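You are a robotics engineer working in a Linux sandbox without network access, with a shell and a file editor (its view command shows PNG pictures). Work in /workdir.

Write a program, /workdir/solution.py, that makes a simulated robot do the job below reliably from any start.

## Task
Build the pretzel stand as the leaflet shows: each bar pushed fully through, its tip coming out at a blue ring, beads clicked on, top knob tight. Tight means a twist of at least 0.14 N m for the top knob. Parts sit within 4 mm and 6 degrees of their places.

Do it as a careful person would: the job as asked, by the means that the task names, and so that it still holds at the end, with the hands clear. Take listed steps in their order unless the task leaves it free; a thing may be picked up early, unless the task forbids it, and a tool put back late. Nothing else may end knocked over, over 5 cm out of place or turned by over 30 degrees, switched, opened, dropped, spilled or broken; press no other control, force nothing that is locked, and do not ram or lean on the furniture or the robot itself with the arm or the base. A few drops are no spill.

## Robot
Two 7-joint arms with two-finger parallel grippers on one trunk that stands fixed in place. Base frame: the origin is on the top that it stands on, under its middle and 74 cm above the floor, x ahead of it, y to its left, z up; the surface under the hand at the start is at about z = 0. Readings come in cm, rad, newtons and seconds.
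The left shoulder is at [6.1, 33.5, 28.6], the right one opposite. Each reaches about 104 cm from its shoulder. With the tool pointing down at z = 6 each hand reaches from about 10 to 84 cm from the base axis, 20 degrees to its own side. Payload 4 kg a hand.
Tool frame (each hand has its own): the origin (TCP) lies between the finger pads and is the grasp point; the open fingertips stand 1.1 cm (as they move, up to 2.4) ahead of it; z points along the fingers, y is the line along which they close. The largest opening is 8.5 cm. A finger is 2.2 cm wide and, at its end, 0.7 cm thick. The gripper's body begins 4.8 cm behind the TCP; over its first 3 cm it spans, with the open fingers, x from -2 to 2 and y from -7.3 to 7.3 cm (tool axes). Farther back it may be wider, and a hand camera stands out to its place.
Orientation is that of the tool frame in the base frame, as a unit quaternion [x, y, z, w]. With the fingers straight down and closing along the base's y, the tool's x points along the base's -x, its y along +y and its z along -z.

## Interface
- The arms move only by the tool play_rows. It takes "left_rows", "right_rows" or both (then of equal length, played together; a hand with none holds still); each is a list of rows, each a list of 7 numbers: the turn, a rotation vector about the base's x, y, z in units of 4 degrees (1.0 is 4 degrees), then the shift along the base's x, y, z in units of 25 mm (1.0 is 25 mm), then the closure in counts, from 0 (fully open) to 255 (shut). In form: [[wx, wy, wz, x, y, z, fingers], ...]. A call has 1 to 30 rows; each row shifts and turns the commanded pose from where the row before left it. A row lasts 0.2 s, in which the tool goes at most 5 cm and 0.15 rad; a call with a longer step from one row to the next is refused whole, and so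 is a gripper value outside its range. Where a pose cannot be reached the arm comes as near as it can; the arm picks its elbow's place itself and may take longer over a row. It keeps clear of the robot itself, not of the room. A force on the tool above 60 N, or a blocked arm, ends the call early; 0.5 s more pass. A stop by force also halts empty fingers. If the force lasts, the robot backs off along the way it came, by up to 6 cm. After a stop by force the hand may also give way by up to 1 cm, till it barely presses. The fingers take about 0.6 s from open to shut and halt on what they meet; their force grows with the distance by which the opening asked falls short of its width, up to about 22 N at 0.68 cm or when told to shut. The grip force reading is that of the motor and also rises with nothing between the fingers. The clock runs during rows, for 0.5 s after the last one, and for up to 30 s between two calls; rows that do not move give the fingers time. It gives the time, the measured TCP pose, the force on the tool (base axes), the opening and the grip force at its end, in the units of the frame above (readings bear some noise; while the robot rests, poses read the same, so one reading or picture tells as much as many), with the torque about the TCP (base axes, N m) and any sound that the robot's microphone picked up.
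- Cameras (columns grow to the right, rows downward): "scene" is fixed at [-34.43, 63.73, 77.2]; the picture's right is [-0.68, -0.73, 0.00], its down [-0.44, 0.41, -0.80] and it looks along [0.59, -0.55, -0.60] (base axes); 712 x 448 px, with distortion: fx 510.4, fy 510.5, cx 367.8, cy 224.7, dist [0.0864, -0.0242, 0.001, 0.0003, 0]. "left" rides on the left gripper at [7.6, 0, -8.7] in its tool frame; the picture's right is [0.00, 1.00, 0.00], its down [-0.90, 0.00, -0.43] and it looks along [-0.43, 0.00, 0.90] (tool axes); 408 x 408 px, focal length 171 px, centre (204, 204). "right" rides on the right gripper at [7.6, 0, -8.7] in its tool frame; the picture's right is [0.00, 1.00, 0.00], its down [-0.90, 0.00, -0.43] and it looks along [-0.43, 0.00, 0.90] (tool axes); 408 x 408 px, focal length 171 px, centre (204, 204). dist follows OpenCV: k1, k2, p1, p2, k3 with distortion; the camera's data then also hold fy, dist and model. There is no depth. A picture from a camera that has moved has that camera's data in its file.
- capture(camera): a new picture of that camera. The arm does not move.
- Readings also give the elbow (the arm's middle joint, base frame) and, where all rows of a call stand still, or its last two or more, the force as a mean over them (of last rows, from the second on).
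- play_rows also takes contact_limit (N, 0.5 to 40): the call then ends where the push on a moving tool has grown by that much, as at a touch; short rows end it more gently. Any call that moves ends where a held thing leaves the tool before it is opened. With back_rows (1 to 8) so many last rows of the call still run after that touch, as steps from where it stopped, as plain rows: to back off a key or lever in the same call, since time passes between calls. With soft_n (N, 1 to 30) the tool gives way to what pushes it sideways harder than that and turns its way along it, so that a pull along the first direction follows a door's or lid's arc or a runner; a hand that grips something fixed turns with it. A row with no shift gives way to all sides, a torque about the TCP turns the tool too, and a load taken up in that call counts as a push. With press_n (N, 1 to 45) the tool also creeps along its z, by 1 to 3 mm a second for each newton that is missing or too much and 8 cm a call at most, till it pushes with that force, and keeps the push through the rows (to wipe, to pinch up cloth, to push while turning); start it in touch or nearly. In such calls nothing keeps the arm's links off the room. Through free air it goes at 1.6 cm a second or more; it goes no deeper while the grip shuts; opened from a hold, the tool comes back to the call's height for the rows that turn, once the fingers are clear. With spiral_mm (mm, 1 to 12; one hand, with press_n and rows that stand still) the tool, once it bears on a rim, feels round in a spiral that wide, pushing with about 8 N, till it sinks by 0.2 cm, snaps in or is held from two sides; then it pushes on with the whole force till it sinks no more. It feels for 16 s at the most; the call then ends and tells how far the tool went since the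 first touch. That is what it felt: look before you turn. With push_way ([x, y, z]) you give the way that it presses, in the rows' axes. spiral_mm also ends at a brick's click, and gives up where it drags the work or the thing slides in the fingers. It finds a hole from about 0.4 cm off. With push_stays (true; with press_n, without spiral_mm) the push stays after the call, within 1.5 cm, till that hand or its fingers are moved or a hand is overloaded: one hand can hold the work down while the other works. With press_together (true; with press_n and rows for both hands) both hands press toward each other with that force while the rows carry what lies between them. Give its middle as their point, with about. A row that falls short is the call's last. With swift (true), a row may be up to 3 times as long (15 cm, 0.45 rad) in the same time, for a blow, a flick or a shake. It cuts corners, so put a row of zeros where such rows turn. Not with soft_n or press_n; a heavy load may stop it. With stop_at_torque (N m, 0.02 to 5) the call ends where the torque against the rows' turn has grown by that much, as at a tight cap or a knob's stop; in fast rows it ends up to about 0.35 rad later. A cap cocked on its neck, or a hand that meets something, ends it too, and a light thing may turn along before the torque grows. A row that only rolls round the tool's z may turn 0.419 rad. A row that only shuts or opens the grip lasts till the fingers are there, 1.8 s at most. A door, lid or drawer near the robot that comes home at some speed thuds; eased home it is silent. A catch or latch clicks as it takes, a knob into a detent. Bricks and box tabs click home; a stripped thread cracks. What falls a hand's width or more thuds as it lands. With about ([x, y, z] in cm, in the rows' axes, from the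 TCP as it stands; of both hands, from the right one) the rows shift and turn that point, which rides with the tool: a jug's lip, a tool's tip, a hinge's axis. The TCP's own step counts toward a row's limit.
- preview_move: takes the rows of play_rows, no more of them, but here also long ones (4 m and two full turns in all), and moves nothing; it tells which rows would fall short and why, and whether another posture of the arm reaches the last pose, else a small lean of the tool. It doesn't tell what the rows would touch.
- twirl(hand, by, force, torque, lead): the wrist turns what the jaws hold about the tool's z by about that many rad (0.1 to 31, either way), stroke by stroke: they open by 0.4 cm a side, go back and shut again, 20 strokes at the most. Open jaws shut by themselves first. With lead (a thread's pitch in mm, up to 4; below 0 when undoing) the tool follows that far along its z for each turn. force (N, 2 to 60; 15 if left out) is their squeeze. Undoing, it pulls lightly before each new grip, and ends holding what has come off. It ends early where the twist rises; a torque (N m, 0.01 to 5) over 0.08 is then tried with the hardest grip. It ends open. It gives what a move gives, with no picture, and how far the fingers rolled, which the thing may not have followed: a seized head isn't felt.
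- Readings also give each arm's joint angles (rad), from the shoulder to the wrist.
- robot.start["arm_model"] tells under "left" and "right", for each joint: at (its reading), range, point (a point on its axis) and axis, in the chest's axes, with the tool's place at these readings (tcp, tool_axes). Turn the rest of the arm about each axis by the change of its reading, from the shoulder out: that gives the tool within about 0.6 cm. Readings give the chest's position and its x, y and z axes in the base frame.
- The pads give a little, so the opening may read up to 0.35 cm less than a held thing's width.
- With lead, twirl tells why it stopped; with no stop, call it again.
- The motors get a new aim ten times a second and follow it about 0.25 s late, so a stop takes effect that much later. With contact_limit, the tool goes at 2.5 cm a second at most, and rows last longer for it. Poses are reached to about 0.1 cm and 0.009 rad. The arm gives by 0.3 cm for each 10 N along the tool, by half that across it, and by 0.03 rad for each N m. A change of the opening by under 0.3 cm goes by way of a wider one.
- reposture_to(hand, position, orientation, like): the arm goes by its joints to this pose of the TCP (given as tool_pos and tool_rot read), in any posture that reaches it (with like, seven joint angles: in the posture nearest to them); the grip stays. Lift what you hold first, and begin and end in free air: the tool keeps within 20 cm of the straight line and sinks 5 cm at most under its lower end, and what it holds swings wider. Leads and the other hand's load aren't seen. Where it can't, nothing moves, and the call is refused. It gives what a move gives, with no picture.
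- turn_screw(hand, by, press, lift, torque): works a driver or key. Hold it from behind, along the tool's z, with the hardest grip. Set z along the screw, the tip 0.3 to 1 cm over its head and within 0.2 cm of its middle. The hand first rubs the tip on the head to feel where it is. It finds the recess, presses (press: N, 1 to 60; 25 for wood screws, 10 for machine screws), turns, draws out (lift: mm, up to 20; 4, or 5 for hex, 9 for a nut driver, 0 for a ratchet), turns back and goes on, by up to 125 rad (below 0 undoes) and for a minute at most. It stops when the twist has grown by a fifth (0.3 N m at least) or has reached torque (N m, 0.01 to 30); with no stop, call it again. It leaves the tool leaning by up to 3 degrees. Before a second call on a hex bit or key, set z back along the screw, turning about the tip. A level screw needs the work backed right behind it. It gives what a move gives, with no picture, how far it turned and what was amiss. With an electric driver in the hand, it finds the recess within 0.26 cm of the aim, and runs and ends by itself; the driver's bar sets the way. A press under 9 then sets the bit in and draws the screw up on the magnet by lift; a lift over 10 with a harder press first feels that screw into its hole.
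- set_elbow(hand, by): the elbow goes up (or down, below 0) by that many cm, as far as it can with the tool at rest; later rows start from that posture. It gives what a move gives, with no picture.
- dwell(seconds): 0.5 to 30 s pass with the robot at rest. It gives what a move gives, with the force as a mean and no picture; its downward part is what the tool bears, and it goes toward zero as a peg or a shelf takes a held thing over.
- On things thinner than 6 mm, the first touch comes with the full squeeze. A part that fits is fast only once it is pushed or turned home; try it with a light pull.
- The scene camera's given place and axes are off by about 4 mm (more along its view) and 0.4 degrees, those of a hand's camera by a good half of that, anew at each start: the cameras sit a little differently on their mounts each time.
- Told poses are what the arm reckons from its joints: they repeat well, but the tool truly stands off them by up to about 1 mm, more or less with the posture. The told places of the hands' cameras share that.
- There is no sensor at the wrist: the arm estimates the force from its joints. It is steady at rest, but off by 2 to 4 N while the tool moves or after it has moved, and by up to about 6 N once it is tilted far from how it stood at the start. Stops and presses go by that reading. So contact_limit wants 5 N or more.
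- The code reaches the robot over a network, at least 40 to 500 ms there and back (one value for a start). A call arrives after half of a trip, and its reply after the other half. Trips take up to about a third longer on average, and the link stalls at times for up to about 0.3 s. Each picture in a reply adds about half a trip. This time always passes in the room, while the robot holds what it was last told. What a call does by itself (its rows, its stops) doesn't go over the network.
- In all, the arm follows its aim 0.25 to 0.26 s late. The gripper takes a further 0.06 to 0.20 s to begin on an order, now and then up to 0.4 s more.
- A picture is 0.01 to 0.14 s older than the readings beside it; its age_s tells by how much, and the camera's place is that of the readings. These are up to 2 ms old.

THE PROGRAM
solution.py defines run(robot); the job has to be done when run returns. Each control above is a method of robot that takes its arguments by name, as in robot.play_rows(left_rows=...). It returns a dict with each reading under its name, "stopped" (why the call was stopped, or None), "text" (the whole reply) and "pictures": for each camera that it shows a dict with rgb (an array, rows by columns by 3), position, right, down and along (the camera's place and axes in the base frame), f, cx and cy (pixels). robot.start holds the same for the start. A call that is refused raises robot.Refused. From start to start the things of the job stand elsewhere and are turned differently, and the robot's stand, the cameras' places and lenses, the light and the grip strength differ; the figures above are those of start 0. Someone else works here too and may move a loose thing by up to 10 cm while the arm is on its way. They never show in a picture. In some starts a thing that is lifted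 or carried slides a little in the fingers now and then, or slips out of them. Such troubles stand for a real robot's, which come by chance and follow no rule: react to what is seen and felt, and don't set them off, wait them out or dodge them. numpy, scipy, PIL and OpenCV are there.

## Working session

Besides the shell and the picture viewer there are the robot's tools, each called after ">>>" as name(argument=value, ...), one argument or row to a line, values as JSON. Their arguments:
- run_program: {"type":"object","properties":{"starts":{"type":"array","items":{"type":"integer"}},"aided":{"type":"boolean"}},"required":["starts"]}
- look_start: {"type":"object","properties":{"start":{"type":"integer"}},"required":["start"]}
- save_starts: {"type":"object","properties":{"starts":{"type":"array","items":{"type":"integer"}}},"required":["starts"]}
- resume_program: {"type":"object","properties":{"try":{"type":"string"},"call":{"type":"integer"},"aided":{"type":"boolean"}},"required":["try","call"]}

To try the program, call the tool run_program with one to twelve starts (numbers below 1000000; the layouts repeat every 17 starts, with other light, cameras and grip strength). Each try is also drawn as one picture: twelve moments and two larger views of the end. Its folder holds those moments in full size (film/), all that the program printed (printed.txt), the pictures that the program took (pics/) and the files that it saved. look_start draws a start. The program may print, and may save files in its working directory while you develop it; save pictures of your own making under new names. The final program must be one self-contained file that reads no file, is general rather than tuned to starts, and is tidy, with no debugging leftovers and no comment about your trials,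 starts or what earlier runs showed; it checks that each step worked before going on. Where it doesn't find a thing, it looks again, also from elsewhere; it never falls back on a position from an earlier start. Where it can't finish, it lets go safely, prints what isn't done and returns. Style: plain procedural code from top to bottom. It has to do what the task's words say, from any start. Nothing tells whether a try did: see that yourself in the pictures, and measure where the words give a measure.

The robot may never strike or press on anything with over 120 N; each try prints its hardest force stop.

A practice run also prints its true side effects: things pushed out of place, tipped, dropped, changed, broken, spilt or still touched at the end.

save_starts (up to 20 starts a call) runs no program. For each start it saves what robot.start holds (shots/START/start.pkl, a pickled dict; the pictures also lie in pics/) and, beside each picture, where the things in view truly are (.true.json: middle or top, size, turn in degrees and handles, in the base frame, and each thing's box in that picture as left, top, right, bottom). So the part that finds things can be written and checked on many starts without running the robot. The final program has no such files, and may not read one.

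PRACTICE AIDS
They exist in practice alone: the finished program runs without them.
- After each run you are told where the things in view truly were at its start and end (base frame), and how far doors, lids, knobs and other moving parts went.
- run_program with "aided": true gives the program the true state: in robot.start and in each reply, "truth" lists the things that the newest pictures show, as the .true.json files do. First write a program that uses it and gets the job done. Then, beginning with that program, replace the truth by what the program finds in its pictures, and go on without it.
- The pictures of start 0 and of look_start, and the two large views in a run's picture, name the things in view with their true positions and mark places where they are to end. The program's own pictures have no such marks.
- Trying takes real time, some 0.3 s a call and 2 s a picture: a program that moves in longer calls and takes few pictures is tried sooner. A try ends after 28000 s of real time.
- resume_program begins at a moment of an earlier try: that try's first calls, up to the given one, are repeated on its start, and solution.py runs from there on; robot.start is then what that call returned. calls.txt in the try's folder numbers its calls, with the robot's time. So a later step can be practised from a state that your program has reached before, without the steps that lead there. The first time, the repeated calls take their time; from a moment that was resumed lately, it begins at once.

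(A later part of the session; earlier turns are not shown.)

```bash
cd /workdir && cat core.py
```

```text
"""Builds the pretzel stand: post into the foot, four bars with their beads, then the top knob.

Lengths are in cm, angles in degrees unless they are joint angles. A pose is a 4 x 4 matrix.
"""
from collections import defaultdict
from contextlib import suppress
from functools import cache, partial
from itertools import islice, product

import cv2
import numpy as np
from scipy.spatial.distance import cdist
from scipy.spatial.transform import Rotation

X, Y, Z = np.eye(3)
HANDS = ("left", "right")


class Record:
    """A bundle of named values."""

    def __init__(self, **values):
        vars(self).update(values)


class Trouble(Exception):
    """A step did not work out."""


# ---------------------------------------------------------------- geometry

def unit(v):
    return np.asarray(v, float) / np.linalg.norm(v)


def shift(*v):
    pose = np.eye(4)
    pose[:3, 3] = np.hstack(v)
    return pose


def turn(axis, degrees):
    pose = np.eye(4)
    pose[:3, :3] = Rotation.from_rotvec(unit(axis) * np.radians(degrees)).as_matrix()
    return pose


def frame(origin, z, x):
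    """The pose at origin whose z axis is z and whose x axis comes nearest to x."""
    z = unit(z)
    x = unit(x - z * np.dot(x, z))
    pose = shift(origin)
    pose[:3, :3] = np.column_stack([x, np.cross(z, x), z])
    return pose


def nudge(step):
    """The pose change for three shifts and a rotation vector in rad."""
    pose = shift(step[:3])
    pose[:3, :3] = Rotation.from_rotvec(step[3:]).as_matrix()
    return pose


def inverse(pose):
    return np.linalg.inv(pose)


def apply(pose, points):
    return np.asarray(points, float) @ pose[:3, :3].T + pose[:3, 3]


def apply_all(poses, points):
    return points @ poses[:, :3, :3].transpose(0, 2, 1) + poses[:, None, :3, 3]


def gap(a, b):
    """The shift and the rotation vector (rad) that lead from pose a to pose b, in base axes."""
    return b[:3, 3] - a[:3, 3], Rotation.from_matrix(b[:3, :3] @ a[:3, :3].T).as_rotvec()


def heading(v):
    return np.degrees(np.arctan2(v[1], v[0]))


def level(degrees):
    return turn(Z, degrees)[:3, 0]


# ---------------------------------------------------------------- the parts, as sets of convex pieces

def box(xs, ys, zs):
    return np.array([[x, y, z] for x in xs for y in ys for z in zs], float)


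def lathe(*profile, sides=32):
    """The corners of a turned piece about z, from (z, radius) pairs."""
    angles = np.arange(sides) * 2 * np.pi / sides
    return np.array([[r * np.cos(a), r * np.sin(a), z] for z, r in profile for a in angles])


def ovoid(radius, half_length):
    return lathe(*[(half_length * np.sin(a), radius * np.cos(a)) for a in np.linspace(-1.4, 1.4, 11)])


def piece(colour, corners, facing=None):
    """A convex solid, or with facing a flat mark that is seen from that side only."""
    return Record(colour=colour, corners=corners, facing=facing)


HOLE_HEIGHTS = (10.5, 14.5, 18.5, 22.5)
ENTRY_SIDES = (0, -90, 180, 90)


def entry(k):
    """The plain mouth of hole k in the post's frame, with z leading in and x up."""
    out = level(ENTRY_SIDES[k])
    return frame(1.5 * out + HOLE_HEIGHTS[k] * Z, -out, Z)


def hole_marks():
    marks = []
    for k in range(4):
        way = entry(k)[:3, 2]
        marks.append(piece("dark", apply(entry(k), lathe((0.15, 0.55))), -way))
        marks.append(piece("blue", apply(entry(k), lathe((3.0, 1.28))), way))
        marks.append(piece("wood", apply(entry(k), lathe((3.0, 0.72))), way))
    return marks


SHAPES = {
    "foot": [piece("wood", lathe((0, 6.3), (-0.47, 7.27), (-0.83, 7.46), (-1.26, 7.5), sides=64)),
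             piece("dark", box((-1.03, 1.03), (-1.03, 1.03), (-0.13,)), Z)],
    "post": [piece("wood", box((-1.5, 1.5), (-1.5, 1.5), (0, 25))),
             piece("wood", box((-1, 1), (-1, 1), (-2.2, 0))),
             piece("wood", lathe((25, 0.3), (25.9, 0.3)))] + hole_marks(),
    "bar": [piece("wood", lathe((0, 0.5), (10.5, 0.5))), piece("wood", lathe((10.5, 0.32), (11.5, 0.32))),
            piece("wood", lathe((-7.5, 0.75), (0, 0.75))), piece("wood", ovoid(1.14, 1.23) - 8.42 * Z)],
    "bead": [piece("blue", lathe((-1.05, 0.73), (-0.53, 1.05), (0.03, 1.12), (0.6, 0.96), (1.05, 0.45))),
             piece("dark", lathe((-0.9, 0.37)), -Z)],
    "knob": [piece("brown", lathe((-1.8, 1.22), (-1.4, 1.53), (-0.8, 1.69), (-0.1, 1.65),
                                  (0.6, 1.45), (1.3, 0.95), (1.8, 0.2)))],
}


# ---------------------------------------------------------------- fitting shapes to pictures

TINTS = {"wood": (1, 0, -1), "brown": (0.7, -0.3, -1), "blue": (-1, 0, 0.6), "dark": (-0.6, -0.4, 0)}


def project(view, points):
    local = apply(inverse(view.pose), points)
    return view.centre + view.focal * local[:, :2] / np.maximum(local[:, 2:], 0.5), local[:, 2]


def sample(image, pixels):
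    pixels = pixels.astype(np.float32)
    return cv2.remap(image, pixels[..., 0], pixels[..., 1], cv2.INTER_LINEAR, borderMode=cv2.BORDER_REPLICATE)


def cover(view, solids):
    """Notes in the view how near these convex solids are, so that what lies behind them counts as hidden."""
    for corners in solids:
        pixels, depth = project(view, corners)
        if depth.max() > 1:
            mask = np.zeros(view.cover.shape, np.uint8)
            cv2.fillConvexPoly(mask, cv2.convexHull(np.round(pixels).astype(np.int32)), 1)
            np.minimum(view.cover, depth.min(), out=view.cover, where=cv2.dilate(mask, np.ones((3, 3))) > 0)


def outline(view, part, pose):
    """The outline of one piece in a picture: its polygon, and points along it with their outward normals."""
    corners = apply(pose, part.corners)
    pixels, depth = project(view, corners)
    if part.facing is not None and pose[:3, :3] @ part.facing @ unit(view.pose[:3, 3] - corners.mean(0)) < 0.25:
        return None
    if depth.max() < 1 or (pixels.max(0) < 0).any() or (pixels.min(0) > view.rgb.shape[1::-1]).any():
        return None
    ring = cv2.convexHull(pixels.astype(np.float32), returnPoints=False)[:, 0]
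    ring = np.append(ring, ring[0])
    sides = np.diff(pixels[ring], axis=0)
    lengths = np.maximum(np.linalg.norm(sides, axis=1), 1e-6)
    normals = np.column_stack([sides[:, 1], -sides[:, 0]]) / lengths[:, None]
    run = np.append(0, np.cumsum(lengths))
    at = np.arange(0.5, run[-1], max(1.5, run[-1] / 400))
    side = np.searchsorted(run, at) - 1
    points = np.column_stack([np.interp(at, run, column) for column in corners[ring].T])
    return Record(part=part, corners=pixels[ring[:-1]], sides=normals, near=depth.min(), points=points,
                  normals=normals[side], bounds=np.hstack([pixels.min(0), pixels.max(0)]).tolist())


def overlap(a, b):
    return all(a.bounds[k] < b.bounds[k + 2] + 2 and b.bounds[k] < a.bounds[k + 2] + 2 for k in (0, 1))


def covers(shape, pixels, margin):
    return (pixels @ shape.sides.T - (shape.corners * shape.sides).sum(1)).max(1) < margin


def find_edges(view, colour, pixels, normals, reach):
    """How far along each normal the picture steps out of this colour, and how strongly."""
    steps = np.arange(-reach - 1.5, reach + 1.6, 0.5)
    profile = sample(view.rgb, pixels[:, None] + steps[:, None] * normals[:, None]) @ TINTS[colour]
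    fall = profile[:, :-4] - profile[:, 4:]
    steps = steps[2:-2]
    peaks = (fall[:, 1:-1] >= fall[:, :-2]) & (fall[:, 1:-1] >= fall[:, 2:])
    score = peaks * fall[:, 1:-1] * np.exp(-0.5 * (steps[1:-1] / reach) ** 2)
    rows, best = np.arange(len(pixels)), score.argmax(1) + 1
    before, peak, after = (fall[rows, best + k] for k in (-1, 0, 1))
    offset = steps[best] + np.clip(0.25 * (after - before) / np.maximum(2 * peak - before - after, 1e-3), -0.5, 0.5)
    return offset, np.where(score.max(1) > 0, peak, 0)


def measure(view, things, others, reach, swelling):
    """For each piece of the things: its outline points in sight, their pull in space, and the edges found there."""
    shapes = [(thing, outline(view, part, thing.pose)) for thing in [*things, *others] for part in thing.shape]
    shapes = [(thing, shape) for thing, shape in shapes if shape]
    for thing, shape in shapes:
        if thing not in things:
            break
        pixels, depth = project(view, shape.points)
        shown = (depth > 2) & (pixels > 3).all(1) & (pixels < np.array(view.rgb.shape[1::-1]) - 4).all(1)
        shown &= sample(view.cover, pixels[None])[0] > depth
        for owner, other in shapes:
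            bears_mark = shape.part.facing is not None and owner is thing and other.part is thing.shape[0]
            if other is shape or other.part.facing is not None or bears_mark or not overlap(shape, other):
                continue
            behind = other.near > depth if other.part.colour != shape.part.colour else np.zeros(len(depth), bool)
            shown &= behind | ~covers(other, pixels + shape.normals, 0.8)
        if shown.any():
            pixels, depth, normals = pixels[shown], depth[shown], shape.normals[shown]
            patch = view, thing, shape.part.colour
            offset, strength = find_edges(view, shape.part.colour, pixels + swelling[patch] * normals, normals, reach)
            slope = np.column_stack([normals * view.focal, -((pixels - view.centre) * normals).sum(1)]) / depth[:, None]
            yield Record(thing=thing, patch=patch, points=shape.points[shown], pixels=pixels, normals=normals,
                         pull=slope @ view.pose[:3, :3].T, offset=offset, strength=strength)


def leverage(pose, points, pull):
    """How the offsets change with a small shift and turn of a body, in its own axes."""
    local = pull @ pose[:3, :3]
    return np.hstack([local, np.cross(apply(inverse(pose), points), local)])


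def fit(views, doubts, others=(), reaches=(6, 4, 3, 2, 2, 1.5, 1.5)):
    """Moves things and camera mounts till the things' outlines lie on the pictures' edges. Others may hide them.

    The doubts tell for each body how far it may be off in its own six ways (cm, degrees). Glare and blur may swell or
    shrink each patch of colour a little. Each thing gets a match: the share of its outline that the pictures confirm.
    """
    things = [body for body in doubts if body.shape]
    others = [thing for thing in others if thing not in doubts]
    slot = {body: slice(6 * k, 6 * k + 6) for k, body in enumerate(doubts)}
    prior = 1 / np.maximum(np.array([*doubts.values()]) * np.repeat([1, np.pi / 180], 3), 1e-6).ravel() ** 2
    moved, swelling = np.zeros(len(prior)), defaultdict(float)
    for reach in reaches:
        for view in views:
            view.pose = view.base @ view.mount.pose
        edges = [edge for view in views for edge in measure(view, things, others, reach, swelling)]
        if not edges:
            break
        patches = list(swelling)
        rows = [np.zeros((len(edge.offset), len(prior) + len(patches))) for edge in edges]
        for row, edge in zip(rows, edges):
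            view = edge.patch[0]
            row[:, slot[edge.thing]] = leverage(edge.thing.pose, edge.points, edge.pull)
            row[:, len(prior) + patches.index(edge.patch)] = 1
            if view.mount in slot:
                row[:, slot[view.mount]] = -leverage(view.pose, edge.points, edge.pull)
        rows, offset = np.vstack(rows), np.hstack([edge.offset for edge in edges])
        trust = np.clip(np.hstack([edge.strength for edge in edges]) / 25 - 0.2, 0, 1)
        stiffness = np.append(prior, np.full(len(patches), (reach / 0.75) ** 2))
        strain = stiffness * np.append(moved, [*swelling.values()])
        step = np.zeros(len(stiffness))
        for width in (reach, reach / 2, reach / 3):
            weight = trust / (1 + ((offset - rows @ step) / width) ** 2) ** 2
            step = np.linalg.solve(rows.T * weight @ rows + np.diag(stiffness), rows.T @ (weight * offset) - strain)
        moved += step[:len(prior)]
        for patch, change in zip(patches, step[len(prior):]):
            swelling[patch] = np.clip(swelling[patch] + change, -1, 1)
        for body in doubts:
            body.pose = body.pose @ nudge(step[slot[body]])
    for thing in things:
        good = [(edge.strength > 8) & (abs(edge.offset) < 1) for edge in edges if edge.thing is thing]
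        thing.match = sum(g.sum() for g in good) / max(sum(len(g) for g in good), 20)
    for view in views:
        view.pose = view.base @ view.mount.pose
```

```bash
cd /workdir && cat arm.py
```

```text
# ---------------------------------------------------------------- the robot's state

state = Record()
MOUNT = frame([7.6, 0, -8.7], [-0.43, 0, 0.9028], Y)


def other(hand):
    return HANDS[hand == "left"]


def call(name, **arguments):
    reply = getattr(state.robot, name)(**arguments)
    if "left_tool_pos" in reply:
        state.reading = reply
        state.snapped |= "snap" in str(reply.get("heard"))
        for hand, load in state.load.items():
            if load:
                load.pose = tool(hand) @ load.in_hand
    return reply


def read(hand, name):
    return np.array(state.reading[f"{hand}_{name}"], float)


def tool(hand):
    pose = shift(read(hand, "tool_pos"))
    pose[:3, :3] = Rotation.from_quat(read(hand, "tool_rot")).as_matrix()
    return pose


def fingertip(opening):
    """How far the fingertips stand ahead of the TCP."""
    return np.sqrt(33.05 - (opening / 2 - 0.55) ** 2) - 3.3


# ---------------------------------------------------------------- reach and clearance

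def kinematics(hand, postures):
    """The joints' points and axes and the tool's pose, for each posture."""
    arm, chest = state.arms[hand], state.chest
    pose = np.tile(np.eye(4), (len(postures), 1, 1))
    points, axes = [], []
    for point, axis, angle in zip(arm["point"] + chest, np.array(arm["axis"]), (postures - arm["at"]).T):
        points.append(pose[:, :3, :3] @ point + pose[:, :3, 3])
        axes.append(pose[:, :3, :3] @ axis)
        joint = np.tile(np.eye(4), (len(postures), 1, 1))
        joint[:, :3, :3] = Rotation.from_rotvec(np.outer(angle, unit(axis))).as_matrix()
        joint[:, :3, 3] = point - joint[:, :3, :3] @ point
        pose = pose @ joint
    x, _, z = np.array(arm["tool_axes"])
    return np.stack(points, 1), np.stack(axes, 1), pose @ frame(arm["tcp"] + chest, z, x)


def solve(hand, goals, postures, rounds):
    """Postures that reach the goals, found from the given ones with the upper arm's roll kept; and which do."""
    for _ in range(rounds):
        points, axes, pose = kinematics(hand, postures)
        miss = np.hstack([(goals[:, :3, 3] - pose[:, :3, 3]) / 30,
                          Rotation.from_matrix(goals[:, :3, :3] @ pose[:, :3, :3].transpose(0, 2, 1)).as_rotvec()])
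        effect = np.concatenate([np.cross(axes, pose[:, None, :3, 3] - points) / 30, axes], 2)
        effect[:, 2] = 0
        damped = effect.transpose(0, 2, 1) @ effect + 1e-3 * np.eye(6)
        step = (effect @ np.linalg.solve(damped, miss[..., None]))[..., 0]
        postures = postures + step * np.minimum(1, 0.5 / (abs(step).max(1, keepdims=True) + 1e-9))
    return postures, np.linalg.norm(miss, axis=1) < 0.005


def first_postures(hand, goals):
    """Elbow-up postures for the goals: several elbow swings, with the wrist either way over."""
    swings = np.array([0, 0.45, -0.45, 0.9, -0.9, 1.35, -1.35])
    owner = np.repeat(np.arange(len(goals)), len(swings))
    arm = state.arms[hand]
    wrist = apply_all(goals[owner], np.array([[0, 0, -31.0]]))[:, 0] - arm["point"][0]
    seeds = np.tile([0, 0.5, 0, 1.6, 0, 1.0, 0], (len(owner), 1))
    seeds[:, 0] = np.arctan2(wrist[:, 1], wrist[:, 0]) * arm["axis"][0][2]
    seeds[:, 2] = np.tile(swings, len(goals))
    postures, reached = solve(hand, goals[owner], seeds, 22)
    postures, owner = postures[reached], owner[reached]
    flipped = postures * [1, 1, 1, 1, 1, -1, 1] + np.pi * np.array([0, 0, 0, 0, 1, 0, 1])
    return (np.vstack([postures, flipped]) + np.pi) % (2 * np.pi) - np.pi, np.tile(owner, 2)


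def chain_of_balls(a, b, radius, count):
    return np.column_stack([np.linspace(a, b, count), np.full(count, radius)])


def placed(pose, balls):
    return np.column_stack([apply(pose, balls[:, :3]), balls[:, 3]])


def hand_balls(opening):
    half, tip = opening / 2, fingertip(opening)
    sided = np.array([[0, half + 0.35, tip - 1, 1.0], [0, half + 1.4, tip - 4.3, 1.7],
                      [0, 4.3, -6.3, 2.3], [5.5, 2.6, -15.5, 2.4]])
    middle = [[0, 0, -7, 2.3], [-4.3, 0, -10, 2.3], [8.2, 0, -9.9, 1.9], [0, 0, -12.5, 4.2]]
    return np.vstack([sided, sided * [1, -1, 1, 1], middle, chain_of_balls(-17 * Z, -27 * Z, 4.3, 3)])


def arm_balls(hand, postures, opening, load=None):
    """The arm as balls (centres for each posture, radii): upper arm and forearm first, then the hand and its load."""
    points, _, pose = kinematics(hand, postures)
    links = [points[:, a, None] + np.linspace(start, 1, 6)[:, None] * (points[:, b] - points[:, a])[:, None]
             for a, b, start in ((1, 3, 0.15), (3, 5, 0.17))]
    balls = hand_balls(opening)
    if load:
        balls = np.vstack([balls, placed(load.in_hand, load.balls)])
    radii = np.hstack([np.full(6, 5.8), np.full(6, 5.2), balls[:, 3]])
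    return np.concatenate([*links, apply_all(pose, balls[:, :3])], 1), radii


BALLS = {
    "foot": np.array([[*(radius * level(a) - 1.5 * Z), 1.9]
                      for radius, step in ((5.7, 24), (2.7, 60)) for a in range(0, 360, step)]),
    "post": chain_of_balls(-0.7 * Z, 24.2 * Z, 1.9, 13),
    "bar": np.vstack([chain_of_balls(0.7 * Z, 11 * Z, 0.6, 9), chain_of_balls(-0.6 * Z, -7 * Z, 0.8, 6),
                      [[0, 0, -8.55, 1.15]]]),
    "bead": np.array([[0, 0, 0, 1.15]]),
    "knob": np.array([[0, 0, 0, 1.8]]),
}
TRUNK = np.vstack([[[0, 0, 2, 5.5], [4, 0, 10, 4.5], [-5, 0, 10, 4.5]], chain_of_balls(14 * Z, 100 * Z, 3.0, 22)])


def shoulders():
    """Both arms' columns and shoulder joints, as balls."""
    balls = []
    for hand in HANDS:
        column, joint = state.arms[hand]["point"][:2]
        balls += [chain_of_balls([*column[:2], 2], joint + state.chest, 5.5, 7), [[*(joint + state.chest), 7]]]
    return np.vstack(balls)


def obstacles(hand, absent=()):
    """All that this hand must keep off, as balls. The other arm counts with some room to spare."""
    balls = [placed(thing.pose, thing.balls) for thing in state.things if thing not in [*absent, state.load[hand]]]
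    if other(hand) not in absent:
        centres, radii = arm_balls(other(hand), read(other(hand), "joint angles")[None], read(other(hand), "opening"))
        balls.append(np.column_stack([centres[0], radii + np.clip(radii - 2, 0, 1.5)]))
    return np.vstack([*balls, state.clutter, TRUNK])


def distances(centres, radii, balls):
    return np.array([(cdist(points, balls[:, :3]) - balls[:, 3]).min(1) for points in centres]) - radii


def plane(normal, point):
    return np.append(unit(normal), unit(normal) @ point)


def outside(planes, points):
    """How far points lie outside the convex space behind these planes."""
    return (points @ planes[:, :3].T - planes[:, 3]).max(-1)


def clearance(hand, postures, balls, opening, load=None):
    """The least free space round the arm, for each posture."""
    centres, radii = arm_balls(hand, postures, opening, load)
    room = np.minimum(-outside(state.room, centres), outside(state.leaflet, centres)) - radii + 0.2 * (radii < 1.2)
    upper_arm = np.linalg.norm(centres[:, 12:, None] - centres[:, None, :4], axis=-1).min(-1) - radii[12:] - 6.5
    columns = distances(centres[:, 8:], radii[8:], shoulders())
    return np.hstack([room, distances(centres, radii, balls), columns, upper_arm]).min(1)


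def within_limits(hand, postures):
    low, high = np.array(state.arms[hand]["range"]).T
    margin = np.array([0.2, 0.2, 0.2, 0.04, 0.2, 0.1, 0.2])
    return ((postures > low + margin) & (postures < high - margin)).all(1) & (postures[:, 3] > 0.3)


def rank(hand, options, touched=(), absent=(), opening=None, spare=0):
    """Sorts out the options that the arm can follow with so much room to spare, best first.

    An option has a cost and a course of poses. The arm travels to the first one, which must stand clear of all
    that is not absent, and goes straight through the others, where it may meet the touched things.
    """
    opening = read(hand, "opening") if opening is None else opening
    load = None if state.load[hand] in absent else state.load[hand]
    courses = np.array([option.course for option in options])
    first, owner = first_postures(hand, courses[:, 0])
    postures, free = first, np.full(len(first), np.inf)
    for k in range(courses.shape[1]):
        keep = within_limits(hand, postures) & (free > spare)
        if k and keep.any():
            postures, reached = solve(hand, courses[owner, k], postures, 8)
            keep &= reached & within_limits(hand, postures)
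        first, owner, postures, free = first[keep], owner[keep], postures[keep], free[keep]
        if not keep.any():
            return []
        free = np.minimum(free, clearance(hand, postures, obstacles(hand, [*absent, *touched]), opening) if k else
                          clearance(hand, postures, obstacles(hand, absent), opening, load) - 0.3)
    cost = (np.array([option.cost for option in options])[owner] + 0.6 * abs(first[:, 2]) + 0.5 * (first[:, 5] < 0)
            + 0.15 * abs(first - read(hand, "joint angles")).sum(1) - 0.3 * np.minimum(free, 3)
            + state.random.uniform(0, state.variety, len(options))[owner])
    return [Record(**vars(options[owner[k]]), posture=first[k]) for k in np.argsort(cost) if free[k] > spare]


def between(postures, step):
    """The postures along a path through these, at most step (rad) apart."""
    legs = [np.linspace(a, b, int(abs(b - a).max() / step) + 2)[1:] for a, b in zip(postures, postures[1:])]
    return np.vstack(legs)


def find_way(hand, goal):
    """A free path of postures to this one, or None. Ever wider detours are tried, then the way the arm came."""
    start, balls, opening, load = read(hand, "joint angles"), obstacles(hand), read(hand, "opening"), state.load[hand]
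    ends = np.array([start, goal])
    at_ends = clearance(hand, ends, balls, opening, load)
    count = 500
    shares = np.sort(state.random.uniform(-0.1, 1.1, (count, 2, 1)), axis=1)
    spread = np.linspace(0.05, 1, count)[:, None, None] * [0.6, 0.5, 0.4, 0.5, 0.6, 0.6, 0.7]
    lift = [0, -0.8, 0, 0, 0, 0, 0]
    vias = start + shares * (goal - start) + spread * (state.random.normal(size=(count, 2, 7)) + lift)
    paths = [ends] + [np.array([start, *pair, goal]) for pair in vias if within_limits(hand, pair).all()]
    paths += [np.array([start, *state.trail[hand][:legs], goal]) for legs in range(1, 25)]
    for spare, path in product((2.5, 1.2), paths):
        for step in (0.3, 0.03):
            postures = between(path, step)
            wanted = np.minimum(spare, (at_ends - 0.1 + 4 * abs(postures[:, None] - ends).max(2)).min(1))
            if (clearance(hand, postures, balls, opening, load) < wanted).any():
                break
        else:
            return path
    return None


# ---------------------------------------------------------------- moving

HIGH = 40


def reposture(hand, posture, pose):
    """The reply to a move by the joints, or None if it was refused."""
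    try:
        reply = call("reposture_to", hand=hand, position=pose[:3, 3].tolist(), like=posture.tolist(),
                     orientation=Rotation.from_matrix(pose[:3, :3]).as_quat().tolist())
    except state.robot.Refused:
        return None
    check_load(hand)
    return reply


def travel(hand, goal, goal_pose):
    """Takes the arm through free air to a posture and tells whether it got there. From a touch it backs away."""
    path = find_way(hand, goal)
    if path is None:
        return False
    legs = between(path, 1.0)
    poses = kinematics(hand, legs)[2]
    poses[-1] = goal_pose
    for posture, pose in zip(legs, poses):
        before = read(hand, "joint angles"), tool(hand)
        reply = reposture(hand, posture, pose)
        if reply and reply["stopped"]:
            reposture(hand, *before)
            raise Trouble(f"the {hand} arm met something on its way")
        if not reply or abs(read(hand, "joint angles") - posture).max() > 0.6:
            return False
        state.trail[hand].insert(0, posture)
    return True


def choices(hand, options, **details):
    """The options that the arm can follow, worked out in batches from the cheapest on."""
    options = sorted(options, key=lambda option: option.cost)
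    for k in range(0, len(options), 48):
        yield from rank(hand, options[k:k + 48], **details)[:4]


def try_to_go(hand, options, **details):
    """Takes the arm to the start of the best option that it can follow, and returns that option, or None."""
    for option in islice(choices(hand, options, **details), 6):
        if travel(hand, option.posture, option.course[0]):
            return option
    return None


def park(hand):
    """Takes the hand high up and out to its own side."""
    side, shoulder = 1 if hand == "left" else -1, [*state.arms[hand]["point"][0][:2], HIGH]
    try_to_go(hand, [Record(cost=abs(a - 15) / 10 + reach / 8,
                            course=[frame(shoulder + reach * level(side * a), -Z, level(b))])
                     for a in range(-75, 46, 15) for reach in (25, 33) for b in range(0, 360, 30)])


def go(hand, options, **details):
    """Like try_to_go, but if need be an idle other arm makes room, or the way leads over the parking place."""
    option = try_to_go(hand, options, **details)
    if not option and state.closure[other(hand)] < 255:
        park(other(hand))
        option = try_to_go(hand, options, **details)
    if not option and any(choices(hand, options, **details)):
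        park(hand)
        option = try_to_go(hand, options, **details)
    if not option:
        raise Trouble(f"the {hand} arm finds no way to its place")
    return option


def play(hand, rows, **options):
    reply = call("play_rows", **{f"{hand}_rows": [[*map(float, row), state.closure[hand]] for row in rows]}, **options)
    check_load(hand)
    return reply


def glide(hand, way, twist=(0, 0, 0), pace=1.5, limit=15):
    """Shifts and turns the tool's aim evenly, by at most pace cm a row. Tells whether it met less than limit N."""
    count = int(np.ceil(max(np.linalg.norm(way) / pace, np.linalg.norm(twist) / 0.08, 1)))
    row = np.hstack([np.degrees(twist) / 4, np.divide(way, 2.5)]) / count
    guard = {"contact_limit": limit} if limit else {}
    return not any(play(hand, [row] * min(30, count - k), **guard)["stopped"] for k in range(0, count, 30))


def move(hand, goal, limit=15):
    """A straight move that must get to its goal without meeting anything."""
    if not glide(hand, *gap(tool(hand), goal), limit=limit) or np.linalg.norm(gap(tool(hand), goal)[0]) > 0.7:
        raise Trouble(f"the {hand} hand was stopped on its way")


def settle(hand, goal):
    """Brings the tool as exactly to a near pose as its joints' friction lets it."""
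    for _ in range(4):
        way, twist = gap(tool(hand), goal)
        if np.linalg.norm(way) > 0.07 or np.linalg.norm(twist) > 0.007:
            move(hand, goal)


def withdraw(hand, by=6):
    glide(hand, -by * tool(hand)[:3, 2])


def open_to(hand, width):
    state.load[hand] = None
    closure = round((8.5 - width) * 30)
    if closure != state.closure[hand]:
        state.closure[hand] = closure
        play(hand, np.zeros((1, 6)))


def shut_on(hand, width):
    """Shuts the fingers gently on a part of this width, then grips it hard."""
    closures = range(state.closure[hand] + 10, round((9.2 - width) * 30), 10)
    call("play_rows", **{f"{hand}_rows": [[0] * 6 + [closure] for closure in [*closures, 255]]})
    state.closure[hand] = 255
    if not -0.55 < read(hand, "opening") - width < 0.35:
        raise Trouble(f"the {hand} hand did not get hold of its part")


def check_load(hand):
    load = state.load[hand]
    if load and read(hand, "opening") < load.width - 0.6:
        call("dwell", seconds=0.5)
        load.width = read(hand, "opening")
        if load.width < 0.4:
            state.load[hand] = None
            state.things.remove(load)
        raise Trouble(f"the {load.kind} slipped in the {hand} hand")


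def look(hand):
    """A picture from a hand's camera, placed by the tool's pose and the camera's mount."""
    picture = call("capture", camera=hand)["pictures"][hand]
    view = Record(hand=hand, rgb=picture["rgb"].astype(np.float32), base=tool(hand) @ MOUNT, mount=state.mount[hand],
                  centre=np.array([picture["cx"], picture["cy"]]) - 0.5, focal=picture["f"])
    view.pose = view.base @ view.mount.pose
    view.cover = np.full(view.rgb.shape[:2], 1000, np.float32)
    view.cover[280:] = 0
    balls = [TRUNK, shoulders()]
    for owner in HANDS:
        cover(view, [apply(tool(owner), corners) for corners in finger_boxes(read(owner, "opening"))])
        centres, radii = arm_balls(owner, read(owner, "joint angles")[None], read(owner, "opening"))
        balls.append(np.column_stack([centres[0], radii])[:12 if owner == hand else None])
    cover(view, [ball[:3] + ovoid(ball[3], ball[3])[::3] * 1.1 for ball in np.vstack(balls) if ball[3] > 1.8])
    return view


def finger_boxes(opening):
    half, tip = opening / 2, fingertip(opening)
    for side in (1, -1):
        yield box((-1.1, 1.1), (side * half, side * (half + 0.7)), (tip - 3.75, tip))
        yield box((-1.4, 1.4), (side * (half + 0.7), side * (half + 1.4)), (tip - 6, tip - 1))
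        yield box((-2, 2), (side * (half + 0.2), side * 6.5), (-9, tip - 4))
```

```bash
cd /workdir && cat see.py; cat mk.sh; cat dbg.py; cat t1.py
```

```text
# ---------------------------------------------------------------- the table from above

CELL = 0.3
CELLS = np.stack(np.meshgrid(np.arange(-30, 90, CELL), np.arange(-80, 85, CELL), 0.0, indexing="ij"), -1)[:, :, 0]


def colours(view, height):
    """A view laid onto a level plane: which cells show, and which have each colour, as judged against the table."""
    pixels, depth = project(view, (CELLS + height * Z).reshape(-1, 3))
    pixels, depth = pixels.reshape(*CELLS.shape[:2], 2), depth.reshape(CELLS.shape[:2])
    shown = (depth > 2) & (pixels > 1).all(-1) & (pixels < np.array(view.rgb.shape[1::-1]) - 2).all(-1)
    shown &= sample(view.cover, pixels) > depth
    red, _, blue = np.log(sample(cv2.GaussianBlur(view.rgb, (0, 0), 0.7), pixels) + 3).transpose(2, 0, 1)
    if view.hand not in state.table_tone:
        between_arms = (abs(CELLS[..., 0] - 28) < 17) & (abs(CELLS[..., 1]) < 35)
        state.table_tone[view.hand] = np.percentile((red - blue)[shown & between_arms], 25)
    tones, places = np.dstack([red - blue, red]), CELLS + Z
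    warmth, light = red - blue - state.table_tone[view.hand], 0 * red
    for _ in range(3):
        table = (shown & (abs(warmth) < 0.07))[::5, ::5]
        if table.sum() > 200:
            trend = np.linalg.lstsq(places[::5, ::5][table], tones[::5, ::5][table], rcond=None)[0]
            warmth, light = (tones - places @ trend).transpose(2, 0, 1)
    return shown, {"table": abs(warmth) < 0.07, "blue": warmth < -0.35, "warm": warmth > 0.3,
                   "light": (warmth > 0.25) & (light > -0.05)}


def shares(views, height):
    """For each colour and cell, the share of the views showing that cell which see this colour there."""
    seen, sums = np.zeros(CELLS.shape[:2], np.float32), {}
    for view in views:
        shown, masks = colours(view, height)
        seen += shown
        sums = {colour: sums.get(colour, 0) + (mask & shown).astype(np.float32) for colour, mask in masks.items()}
    return {colour: np.where(seen > 0, total / np.maximum(seen, 1), np.nan) for colour, total in sums.items()}


def largest_patch(mask, width):
    """The cells of the largest patch that is at least this wide."""
    mask = cv2.morphologyEx(mask.astype(np.uint8), cv2.MORPH_OPEN, np.ones((int(width / CELL) | 1,) * 2))
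    count, labels, sizes, _ = cv2.connectedComponentsWithStats(mask)
    if count < 2:
        raise Trouble("the table and the leaflet cannot be made out")
    return CELLS[labels == 1 + sizes[1:, cv2.CC_STAT_AREA].argmax()][::7]


def straight_side(points, headings):
    """Of these outward headings, the one along which the points end in the longest straight edge."""
    reaches = (points @ level(a) for a in headings)
    return level(headings[np.argmax([(reach > np.percentile(reach, 99.8) - 1.5).sum() for reach in reaches])])


def find_room(seen):
    """The table stands in a corner: walls run along its far and right sides, and a counter stands close behind it."""
    points = largest_patch(seen["table"] > 0.6, 3)
    ahead = straight_side(points, np.arange(-65, 25, 0.5))
    sides = [ahead, np.cross(ahead, Z), -ahead, np.cross(Z, ahead)]
    far, right, near, left = (max((points @ side).max(), (shoulders()[:, :3] @ side).max() + 10) for side in sides)
    state.table = np.column_stack([sides, [far, right, near, left]])
    state.room = np.array([[*sides[0], far - 1.5], [*sides[1], right - 1.5], [*sides[3], left + 30],
                           plane(sides[2] - 0.2 * Z, (near + 2) * sides[2]), plane(-Z, 0 * Z), plane(Z, 100 * Z)])


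def find_leaflet(seen):
    """The leaflet leans back from its front edge; the arms keep out of the wedge behind that."""
    paper = cv2.blur(((seen["table"] < 0.25) & (seen["warm"] < 0.6)).astype(np.float32), (7, 7)) > 0.5
    points = largest_patch(paper & (outside(state.table, CELLS) < -1), 4)
    front = straight_side(points, heading(state.table[2]) + np.arange(-40, 40, 0.5))
    along, edge = np.cross(front, Z), (points @ front).max() * front
    ends = points[(edge - points) @ front < 6] @ along
    state.leaflet = np.array([plane(front + 0.5 * Z, edge), plane(Z, 27 * Z),
                              [*along, max(ends.max(), ends.min() + 42) + 1], [*-along, 1 - ends.min()]])


# ---------------------------------------------------------------- finding the parts

LYING = frame([0, 0, 0], X, Z)
QUARTERS = [turn(Z, a) for a in range(0, 360, 90)]
POST_ENDS = (np.eye(4), shift(0, 0, 22.8) @ turn(X, 180))
# For each kind: its colour, its resting poses and their headings, the turns that look alike from above, the least match
# that counts as found, its width in the fingers, the opening to take it with and the hand that fits it.
KINDS = {
    "foot": Record(colour="warm", rests=[shift(0, 0, 3)], headings=[0],
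                   variants=[turn(Z, a) for a in range(0, 90, 11)], least=0.5),
    "post": Record(colour="warm", rests=[shift(-11.4, 0, z) @ LYING for z in (1.5, 3, 4.5)], headings=range(0, 180, 3),
                   variants=[end @ side for end in POST_ENDS for side in QUARTERS], least=0.55,
                   width=3.0, opening=5.5, hand="right"),
    "bar": Record(colour="light", rests=[shift(-1, 0, z) @ LYING for z in (1.6, 3.5)], headings=range(0, 360, 4),
                  variants=[np.eye(4), shift(0, 0, 1.9) @ turn(X, 180)], least=0.6,
                  width=1.5, opening=3.0, hand="left"),
    "knob": Record(colour="warm", rests=[shift(0, 0, 1.8)], headings=[0],
                   variants=[np.eye(4)], least=0.45, width=3.4, opening=5.2, hand="right"),
    "bead": Record(colour="blue", rests=[shift(0, 0, 1.05), shift(0, 0, 4.1)], headings=[0],
                   variants=[np.eye(4)], least=0.3, width=2.25, opening=4.0, hand="right"),
}
ROUND = ("bead", "knob")
SEATS = [("post", np.eye(4)),
         *[(kind, entry(k) @ shift(0, 0, depth)) for k in range(4) for kind, depth in (("bar", 0), ("bead", 11.5))],
         ("knob", shift(0, 0, 26.8))]
STAND_DOUBT = [0.3, 0.3, 0.1, 0.7, 0.7, 2]
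LOOKOUTS = [((36, 20), (36, -20)), ((14, 10), (24, -45)), ((36, 50), (52, -25))]


def new_thing(kind, pose):
    return Record(kind=kind, shape=SHAPES[kind], balls=BALLS[kind], pose=pose, match=0, upright=False)


def copy(thing, **changes):
    return Record(**{**vars(thing), **changes})


def loose(kind):
    return [thing for thing in state.things if thing.kind == kind and thing not in [state.stand, *state.seated]]


def neighbours(thing):
    """What else may stand in the way of seeing this thing."""
    return [near for near in state.things if near is not thing
            and (near is state.stand or np.linalg.norm(near.pose[:2, 3] - thing.pose[:2, 3]) < 25)]


def doubts_along(thing, axes, shifts, turns):
    """Doubts that are given along the axes of this pose, in the thing's own axes. Round parts keep their turn."""
    shifts, turns = np.sqrt(np.square([shifts, turns]) @ np.square(axes[:3, :3].T @ thing.pose[:3, :3]))
    return {thing: [*shifts, *turns * (thing.kind not in ROUND)]}


def resting(thing):
    """The doubts about a thing at rest. A bar may lie on its rack or on the table; all else lies flat."""
    lift, tilt = (0.3, 1) if thing.kind == "bar" else (0.01, 0.02)
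    return doubts_along(thing, np.eye(4), [0.7, 0.7, lift], [tilt, tilt, 3])


def leaning(thing):
    """The doubts about a post or bar that may have fallen onto other things."""
    return doubts_along(thing, np.eye(4), [1, 1, 1.5], [8, 8, 3])


def held(hand):
    """The doubts about a part that may have slid between the fingers."""
    return doubts_along(state.load[hand], tool(hand), [0.25, 0.08, 0.25], [0.8, 2, 0.8])


def footprint(kind, pose, corner=CELLS[0, 0], size=CELLS.shape[:2], margin=0.0):
    """The cells that a part covers when seen from straight above."""
    mask = np.zeros(size, np.uint8)
    for part in SHAPES[kind]:
        cells = (apply(pose, part.corners) - corner)[:, 1::-1] / CELL
        cv2.fillConvexPoly(mask, cv2.convexHull(np.round(cells * 16).astype(np.int32)), 1, shift=4)
    return cv2.distanceTransform(1 - mask, cv2.DIST_L2, 3) * CELL <= margin


def mean_over(layer, window):
    return cv2.filter2D(layer, -1, (window / window.sum()).astype(np.float32))


def likely_poses(kind, layers, taken):
    """Resting poses in which this kind of part fills its outline with its colour and has none around it, best first.

    Once something has gone wrong, a part may also lie on others. Over the foot, wood cannot be told by its colour.
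    """
    about = KINDS[kind]
    half = int(abs(apply(about.rests[0], np.vstack([part.corners for part in SHAPES[kind]]))[:, :2]).max() / CELL) + 8
    best, which, poses = np.zeros(taken.shape, np.float32), np.zeros(taken.shape, int), []
    on_foot = footprint("foot", state.foot.pose, margin=0.8) if kind not in ("foot", "bead") else np.zeros_like(taken)
    for rest in about.rests if state.troubles else about.rests[:1]:
        share = np.nan_to_num(layers(rest[2, 3])[about.colour], nan=0.2) * ~taken * ~on_foot
        fill = share + np.float32(0.5) * on_foot if rest[2, 3] > 2 else share
        for pose in (turn(Z, a) @ rest for a in about.headings):
            body, rim, ring = (footprint(kind, pose, -half * CELL, (2 * half + 1,) * 2, margin)
                               for margin in (0, 0.5, 1.4))
            score = mean_over(fill, body) - mean_over(share, ring & ~rim)
            which[score > best], best = len(poses), np.maximum(best, score)
            poses.append(pose)
    while (best * ~taken).max() > 0.35:
        cell = np.unravel_index((best * ~taken).argmax(), best.shape)
        pose = shift(CELLS[cell]) @ poses[which[cell]]
        best[footprint(kind, pose, margin=0.6)] = 0
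        yield pose


def best_fit(thing, poses, views, doubts_about, others=()):
    """Of a thing's fits from several first guesses, the one that the pictures confirm best."""
    trials = [copy(thing, pose=pose) for pose in poses]
    for trial in trials:
        fit(views, doubts_about(trial), others)
    return max(trials, key=lambda trial: trial.match)


def fit_fallen(guess, views):
    """The best fit of a post or bar that may slope and be partly hidden: its line, then its ends, then its marks."""
    others, variants = neighbours(guess), KINDS[guess.kind].variants
    plain = copy(guess, shape=[part for part in guess.shape if part.facing is None])
    middle = shift(guess.balls[:, :3].mean(0))
    slopes = [guess.pose @ middle @ turn(Y, a) @ inverse(middle) for a in (0, 7, -7, 14, -14)]
    line = best_fit(plain, slopes, views, leaning, others).pose
    ends = [line @ shift(0, 0, d) @ end for d in range(-6, 7, 2) for end in variants[::len(variants) // 2]]
    place = best_fit(plain, ends, views, leaning, others).pose
    return best_fit(guess, [place @ variant for variant in variants], views, leaning, others)


def find_parts(kind, count, views, layers, taken):
    """Adds count parts of this kind to the known things, from cells not yet taken. Tells whether all were found."""

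    def accept(thing):
        body = footprint(kind, thing.pose)
        if thing.match > about.least and len(loose(kind)) < count and (body & taken).sum() < 0.7 * body.sum():
            state.things.append(thing)
            taken[footprint(kind, thing.pose, margin=0.8)] |= kind != "foot"

    about, doubtful = KINDS[kind], []
    for pose in islice(likely_poses(kind, layers, taken), count + 4 if count else 0):
        guess = new_thing(kind, pose)
        thing = best_fit(guess, [pose @ variant for variant in about.variants], views, resting, neighbours(guess))
        if state.troubles and kind in ("post", "bar") and thing.match < 0.8:
            thing = max(thing, fit_fallen(guess, views), key=lambda trial: trial.match)
        if thing.match > about.least + 0.15:
            accept(thing)
        else:
            doubtful.append(thing)
        if len(loose(kind)) == count:
            break
    for thing in sorted(doubtful, key=lambda thing: -thing.match):
        accept(thing)
    return len(loose(kind)) == count


def find_stand(views):
    """Finds the post in the foot, and those parts of the step in hand that sit at their places already.

    A post that has not gone fully down counts as loose.
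    """
    known = state.stand or new_thing("post", state.foot.pose)
    base = frame(state.foot.pose[:3, 3], Z, known.pose[:3, 0])
    stand = best_fit(known, [base @ turn(Z, a) for a in range(0, 360, 45)], views,
                     lambda trial: {trial: [0.3, 0.3, 0.05, 0.3, 0.3, 15]}, [state.foot])
    if stand.match < 0.5:
        return
    state.things.append(stand)
    if not state.stand and stand.pose[2, 3] > state.foot.pose[2, 3] + 0.35:
        return
    state.stand, state.secured = stand, max(state.secured, 1)
    for kind, seat in SEATS[state.secured:state.secured + 2]:
        seat = state.seated[0].pose @ shift(0, 0, 11.5) if state.seated else stand.pose @ seat
        depths = range(-9, 1) if kind == "bar" else (0, 0.6)
        part = best_fit(new_thing(kind, seat), [seat @ shift(0, 0, d) for d in depths], views,
                        lambda trial: {trial: [0.1, 0.1, 0.5, 1, 1, 0]}, state.things)
        if part.match < 0.55:
            break
        state.seated.append(part)
        state.things.append(part)


def find_things(views):
    """Makes out the room and all parts anew. Tells whether none is missing."""
    before, layers = state.things, cache(partial(shares, views))
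    find_room(layers(0))
    find_leaflet(layers(0))
    taken = (outside(state.table, CELLS) > 0) | (outside(state.leaflet, CELLS) < 0)
    state.things, state.seated = [], []
    for pose in islice(likely_poses("foot", layers, taken), 1):
        mounts = {mount: [0.3] * 6 for mount in state.mount.values() if not mount.known}
        fit(views, {**resting(new_thing("foot", pose)), **mounts})
    if find_parts("foot", 1, views, layers, taken):
        state.foot, = state.things
        find_stand(views)
        if not state.stand and not loose("post"):
            find_parts("post", 1, views, layers, taken)
    if not loose("post") and state.stand not in state.things:
        state.things += [thing for thing in before if thing is state.stand]
        return False
    if state.stand:
        views = [copy(view, cover=view.cover.copy()) for view in views]
        for view, thing in product(views, [state.stand, *state.seated]):
            cover(view, [apply(thing.pose, part.corners) for part in thing.shape if part.facing is None])
        layers = cache(partial(shares, views))
    due = [kind for kind, _ in SEATS[state.secured + len(state.seated):]]
    found = [find_parts(kind, due.count(kind), views, layers, taken) for kind in ("bar", "knob", "bead")]
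    for thing in state.things:
        unmoved = [old for old in before if np.linalg.norm(old.pose[:3, 3] - thing.pose[:3, 3]) < 0.6]
        thing.upright = not state.troubles or any(old.upright for old in unmoved)
    clutter = (layers(1.05)["warm"] > 0.6) & ~taken & ~footprint("foot", state.foot.pose, margin=0.8)
    cells = CELLS[::4, ::4][clutter[::4, ::4]]
    state.clutter = np.column_stack([cells + 0.4 * Z, np.full(len(cells), 0.7)])
    return all(found)


def look_round(hand, spot):
    """Pictures all round from over this spot or near it, between which only the wrist rolls."""
    park(other(hand))
    steps = [[x, y, 0] for x in range(-18, 19, 6) for y in range(-18, 19, 6)]
    option = go(hand, [Record(cost=np.linalg.norm(step) / 2, way=way,
                              course=[frame(np.add(spot, step), -Z, level(a + way * b)) for b in range(0, 289, 36)])
                       for step in steps for way in (1, -1) for a in range(0, 360, 30)])
    views = [look(hand)]
    for _ in range(4):
        play(hand, [[0, 0, option.way * 6, 0, 0, 0]] * 3)
        views.append(look(hand))
    return views


def calibrate(hand):
    """Finds how the camera sits on the hand, by rolling it close over the foot and the post."""
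    post, = loose("post")
    views = look_round(hand, [*(state.foot.pose[:2, 3] + apply(post.pose, [0, 0, 11.4])[:2]) / 2, 14])
    doubts = {trial: resting(trial)[trial] for trial in map(copy, state.things)}
    fit(views, {**doubts, state.mount[hand]: [0.3] * 6}, reaches=(8, 8, 6, 4, 3, 2, 2, 1.5, 1.5))
    if max(thing.match for thing in doubts if thing.kind in ("foot", "post")) < 0.7:
        state.mount[hand].pose = np.eye(4)
        raise Trouble(f"the {hand} camera could not be checked against the parts")
    state.mount[hand].known = True


def survey():
    """Looks over the table, from further places as long as a part is missing."""
    views = []
    for spots in LOOKOUTS:
        for hand, spot in zip(HANDS, spots):
            views += look_round(hand, [*spot, HIGH])
        complete = find_things(views)
        unknown = [hand for hand in HANDS[::-1] if not state.mount[hand].known]
        if unknown and loose("post"):
            for hand in unknown:
                calibrate(hand)
            complete = find_things(views)
        if complete:
            break
    if not loose("post") and state.stand not in state.things:
        raise Trouble("the foot or the post is not to be seen")
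#!/bin/bash
cd /workdir; cat "$@" > solution.py; python3 -m py_compile solution.py && echo built


# ---- debugging hooks (practice only)
import pickle, time, sys, traceback
np.set_printoptions(precision=2,suppress=True,linewidth=200)
DBG=Record(n=0,t0=time.time(),maxtrouble=99)
def log(*a): print(DBG.n,*a,file=open('log.txt','a'))
def who(k=2):
    f=sys._getframe(k); out=[]
    while f and len(out)<3:
        n=f.f_code.co_name
        if n not in('call','play','<genexpr>','<listcomp>','travel','wrapped','<module>','run'): out.append(n)
        f=f.f_back
    return '<'.join(out)
_call=call
def call(name,**kw):
    try: r=_call(name,**kw)
    except state.robot.Refused as e:
        DBG.n+=1; log('REFUSED',name,e,{k:np.round(v,2).tolist() if isinstance(v,list) else v for k,v in kw.items() if 'rows' not in k}); raise
    DBG.n+=1
    ex={k:v for k,v in r.items() if not (k.startswith(('left','right','chest','pictures')) or k in('t','text','truth','taken')) and v}
    h=kw.get('hand') or ('left' if 'left_rows' in kw else 'right')
    if name!='capture':
        print(DBG.n,who(),h[0],r['t'],r[h+'_tool_pos'],'F',r[h+'_force'],'T',r[h+'_torque'],'op',r[h+'_opening'],'q',np.round(r[h+'_joint angles'],2).tolist(),{k:v for k,v in kw.items() if k not in('left_rows','right_rows','hand','position','orientation','like')} or '',ex or '',file=open('calls.log','a'))
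    if ex: log('  !',who(),h[0],'F',r.get(h+'_force'),str(ex)[:130])
    return r
_look=look
def look(hand):
    v=_look(hand); v.n=DBG.n; v.truth=state.reading.get("truth")
    d=dict(vars(v)); d['rgb']=v.rgb.astype(np.uint8); d['cover']=v.cover.astype(np.float16); d['mount']=vars(v.mount).copy(); d['reading']={k:x for k,x in state.reading.items() if k not in('pictures','text')}
    d['cover']=cv2.imencode('.png',np.minimum(v.cover*50,60000).astype(np.uint16))[1]
    pickle.dump(d,open(f'v{v.n:04d}.pkl','wb')); return v
class Pk(pickle.Pickler):
    def reducer_override(self,o):
        if isinstance(o,Record): return (__import__('argparse').Namespace,(),vars(o))
        return NotImplemented
def dump(o,name):
    with open(name,'wb') as f: Pk(f).dump(o)
def snapshot(): return {k:v for k,v in vars(state).items() if k not in('robot','reading','arms')}
MID={'post':11.85,'bar':0.93,'foot':-1.5,'bead':0,'knob':0}
def truth_error(t,views):
    c=apply(t.pose,[0,0,MID[t.kind]]); cand=[np.array(x['centre']) for x in (views[-1].truth or []) if x['name'].split()[-1]==t.kind and 'centre' in x]
    if cand: return np.round(min((c-x for x in cand),key=np.linalg.norm),2)
_confirm=confirm
def confirm(views,doubts,others=None):
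    old={t:t.pose.copy() for t in doubts}
    dump(dict(views=[v.n for v in views],doubts=list(doubts.items()),things=state.things,stand=state.stand,others=others),f'c{DBG.n:04d}.pkl')
    for t in doubts: t.match=-1
    try: _confirm(views,doubts,others)
    finally:
        o=''
        for t in doubts:
            d=inverse(old[t])@t.pose; o+=f" | {t.kind} m{t.match:.2f} {t.pose[:3,3]} d{d[:3,3]} r{np.round(np.degrees(Rotation.from_matrix(d[:3,:3]).as_rotvec()),1)}"
            e=truth_error(t,views)
            if e is not None: o+=f" E{e}"
        log('  confirm',who().split('<')[0],[v.n for v in views],o)
def staged(name,save=False):
    f=globals()[name]
    def wrapped(*a,**k):
        if save: dump(snapshot(),f'state{DBG.n:04d}.pkl')
        log('==' if save else '-',name,*[getattr(x,'kind',x) for x in a if isinstance(x,(int,str,Record))],'t',state.reading['t'],'cpu',round(time.process_time()),'real',round(time.time()-DBG.t0))
        try: return f(*a,**k)
        except Trouble as e:
            if not hasattr(e,'told'): e.told=1; log('TROUBLE',e,[x.name+':'+str(x.lineno) for x in traceback.extract_tb(e.__traceback__) if x.name!='wrapped'][-4:])
            raise
    globals()[name]=wrapped
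for _n in ('survey','set_post','slide_stand','build_level','screw_on_knob','let_go'): staged(_n,True)
_out_of_seat=out_of_seat
def out_of_seat(k):
    r=_out_of_seat(k); T=state.reading.get('truth') or []; post=[x for x in T if 'post' in x['name']]
    log('  OUT',k,np.round(r,2),[(round((x['centre'][2]-13.5)/4),round(float(np.hypot(*(np.array(x['centre'])-post[0]['centre'])[:2])-.55),2),x['tilt']) for x in T if post and 'hanging' in x['name'] and x['centre'][2]>12],post and (post[0]['centre'],post[0]['tilt'])); return r
for _n in ('set_bar','set_bead','turn_stand','push','wiggle','see_home','shift_aside','examine','put_down','secure'): staged(_n)
_find_things=find_things
def find_things(views):
    r=_find_things(views); log('  found',r,' '.join(f"{t.kind}{np.round(t.pose[:3,3],1).tolist()}m{t.match:.2f}".replace(' ','')+('S' if t is state.stand or t in state.seated else '' if t.upright else '?') for t in state.things),'clutter',len(state.clutter)); return r
_choose_site=choose_site
def choose_site():
    s=_choose_site(); log('  site',s.pose[:2,3],round(heading(s.pose[:3,0])),[t.kind for t in s.in_way]); return s
def revive(o,memo):
    import argparse
    if id(o) in memo: return memo[id(o)]
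    if isinstance(o,argparse.Namespace):
        r=memo[id(o)]=Record(); vars(r).update({k:revive(v,memo) for k,v in vars(o).items()}); return r
    if isinstance(o,(list,tuple)): return type(o)(revive(x,memo) for x in o)
    if isinstance(o,dict): return {k:revive(v,memo) for k,v in o.items()}
    return o
def load_state(robot,blob):
    import base64,zlib
    begin(robot); vars(state).update(revive(pickle.loads(zlib.decompress(base64.b64decode(blob[1]))),{})); DBG.n=blob[0]
class Stop(Exception): pass
_let_go=let_go
def let_go():
    if state.troubles>DBG.maxtrouble: dump(snapshot(),f'state{DBG.n:04d}.pkl'); raise Stop()
    _let_go()
_run=run
def run(robot):
    try: _run(robot)
    except Stop: log('STOPPED')
    except Exception: log(traceback.format_exc()); dump(snapshot(),f'state{DBG.n:04d}.pkl')
    log('END t',state.reading['t'],'cpu',round(time.process_time()),'real',round(time.time()-DBG.t0),'troubles',state.troubles)
DBG.maxtrouble=5
```

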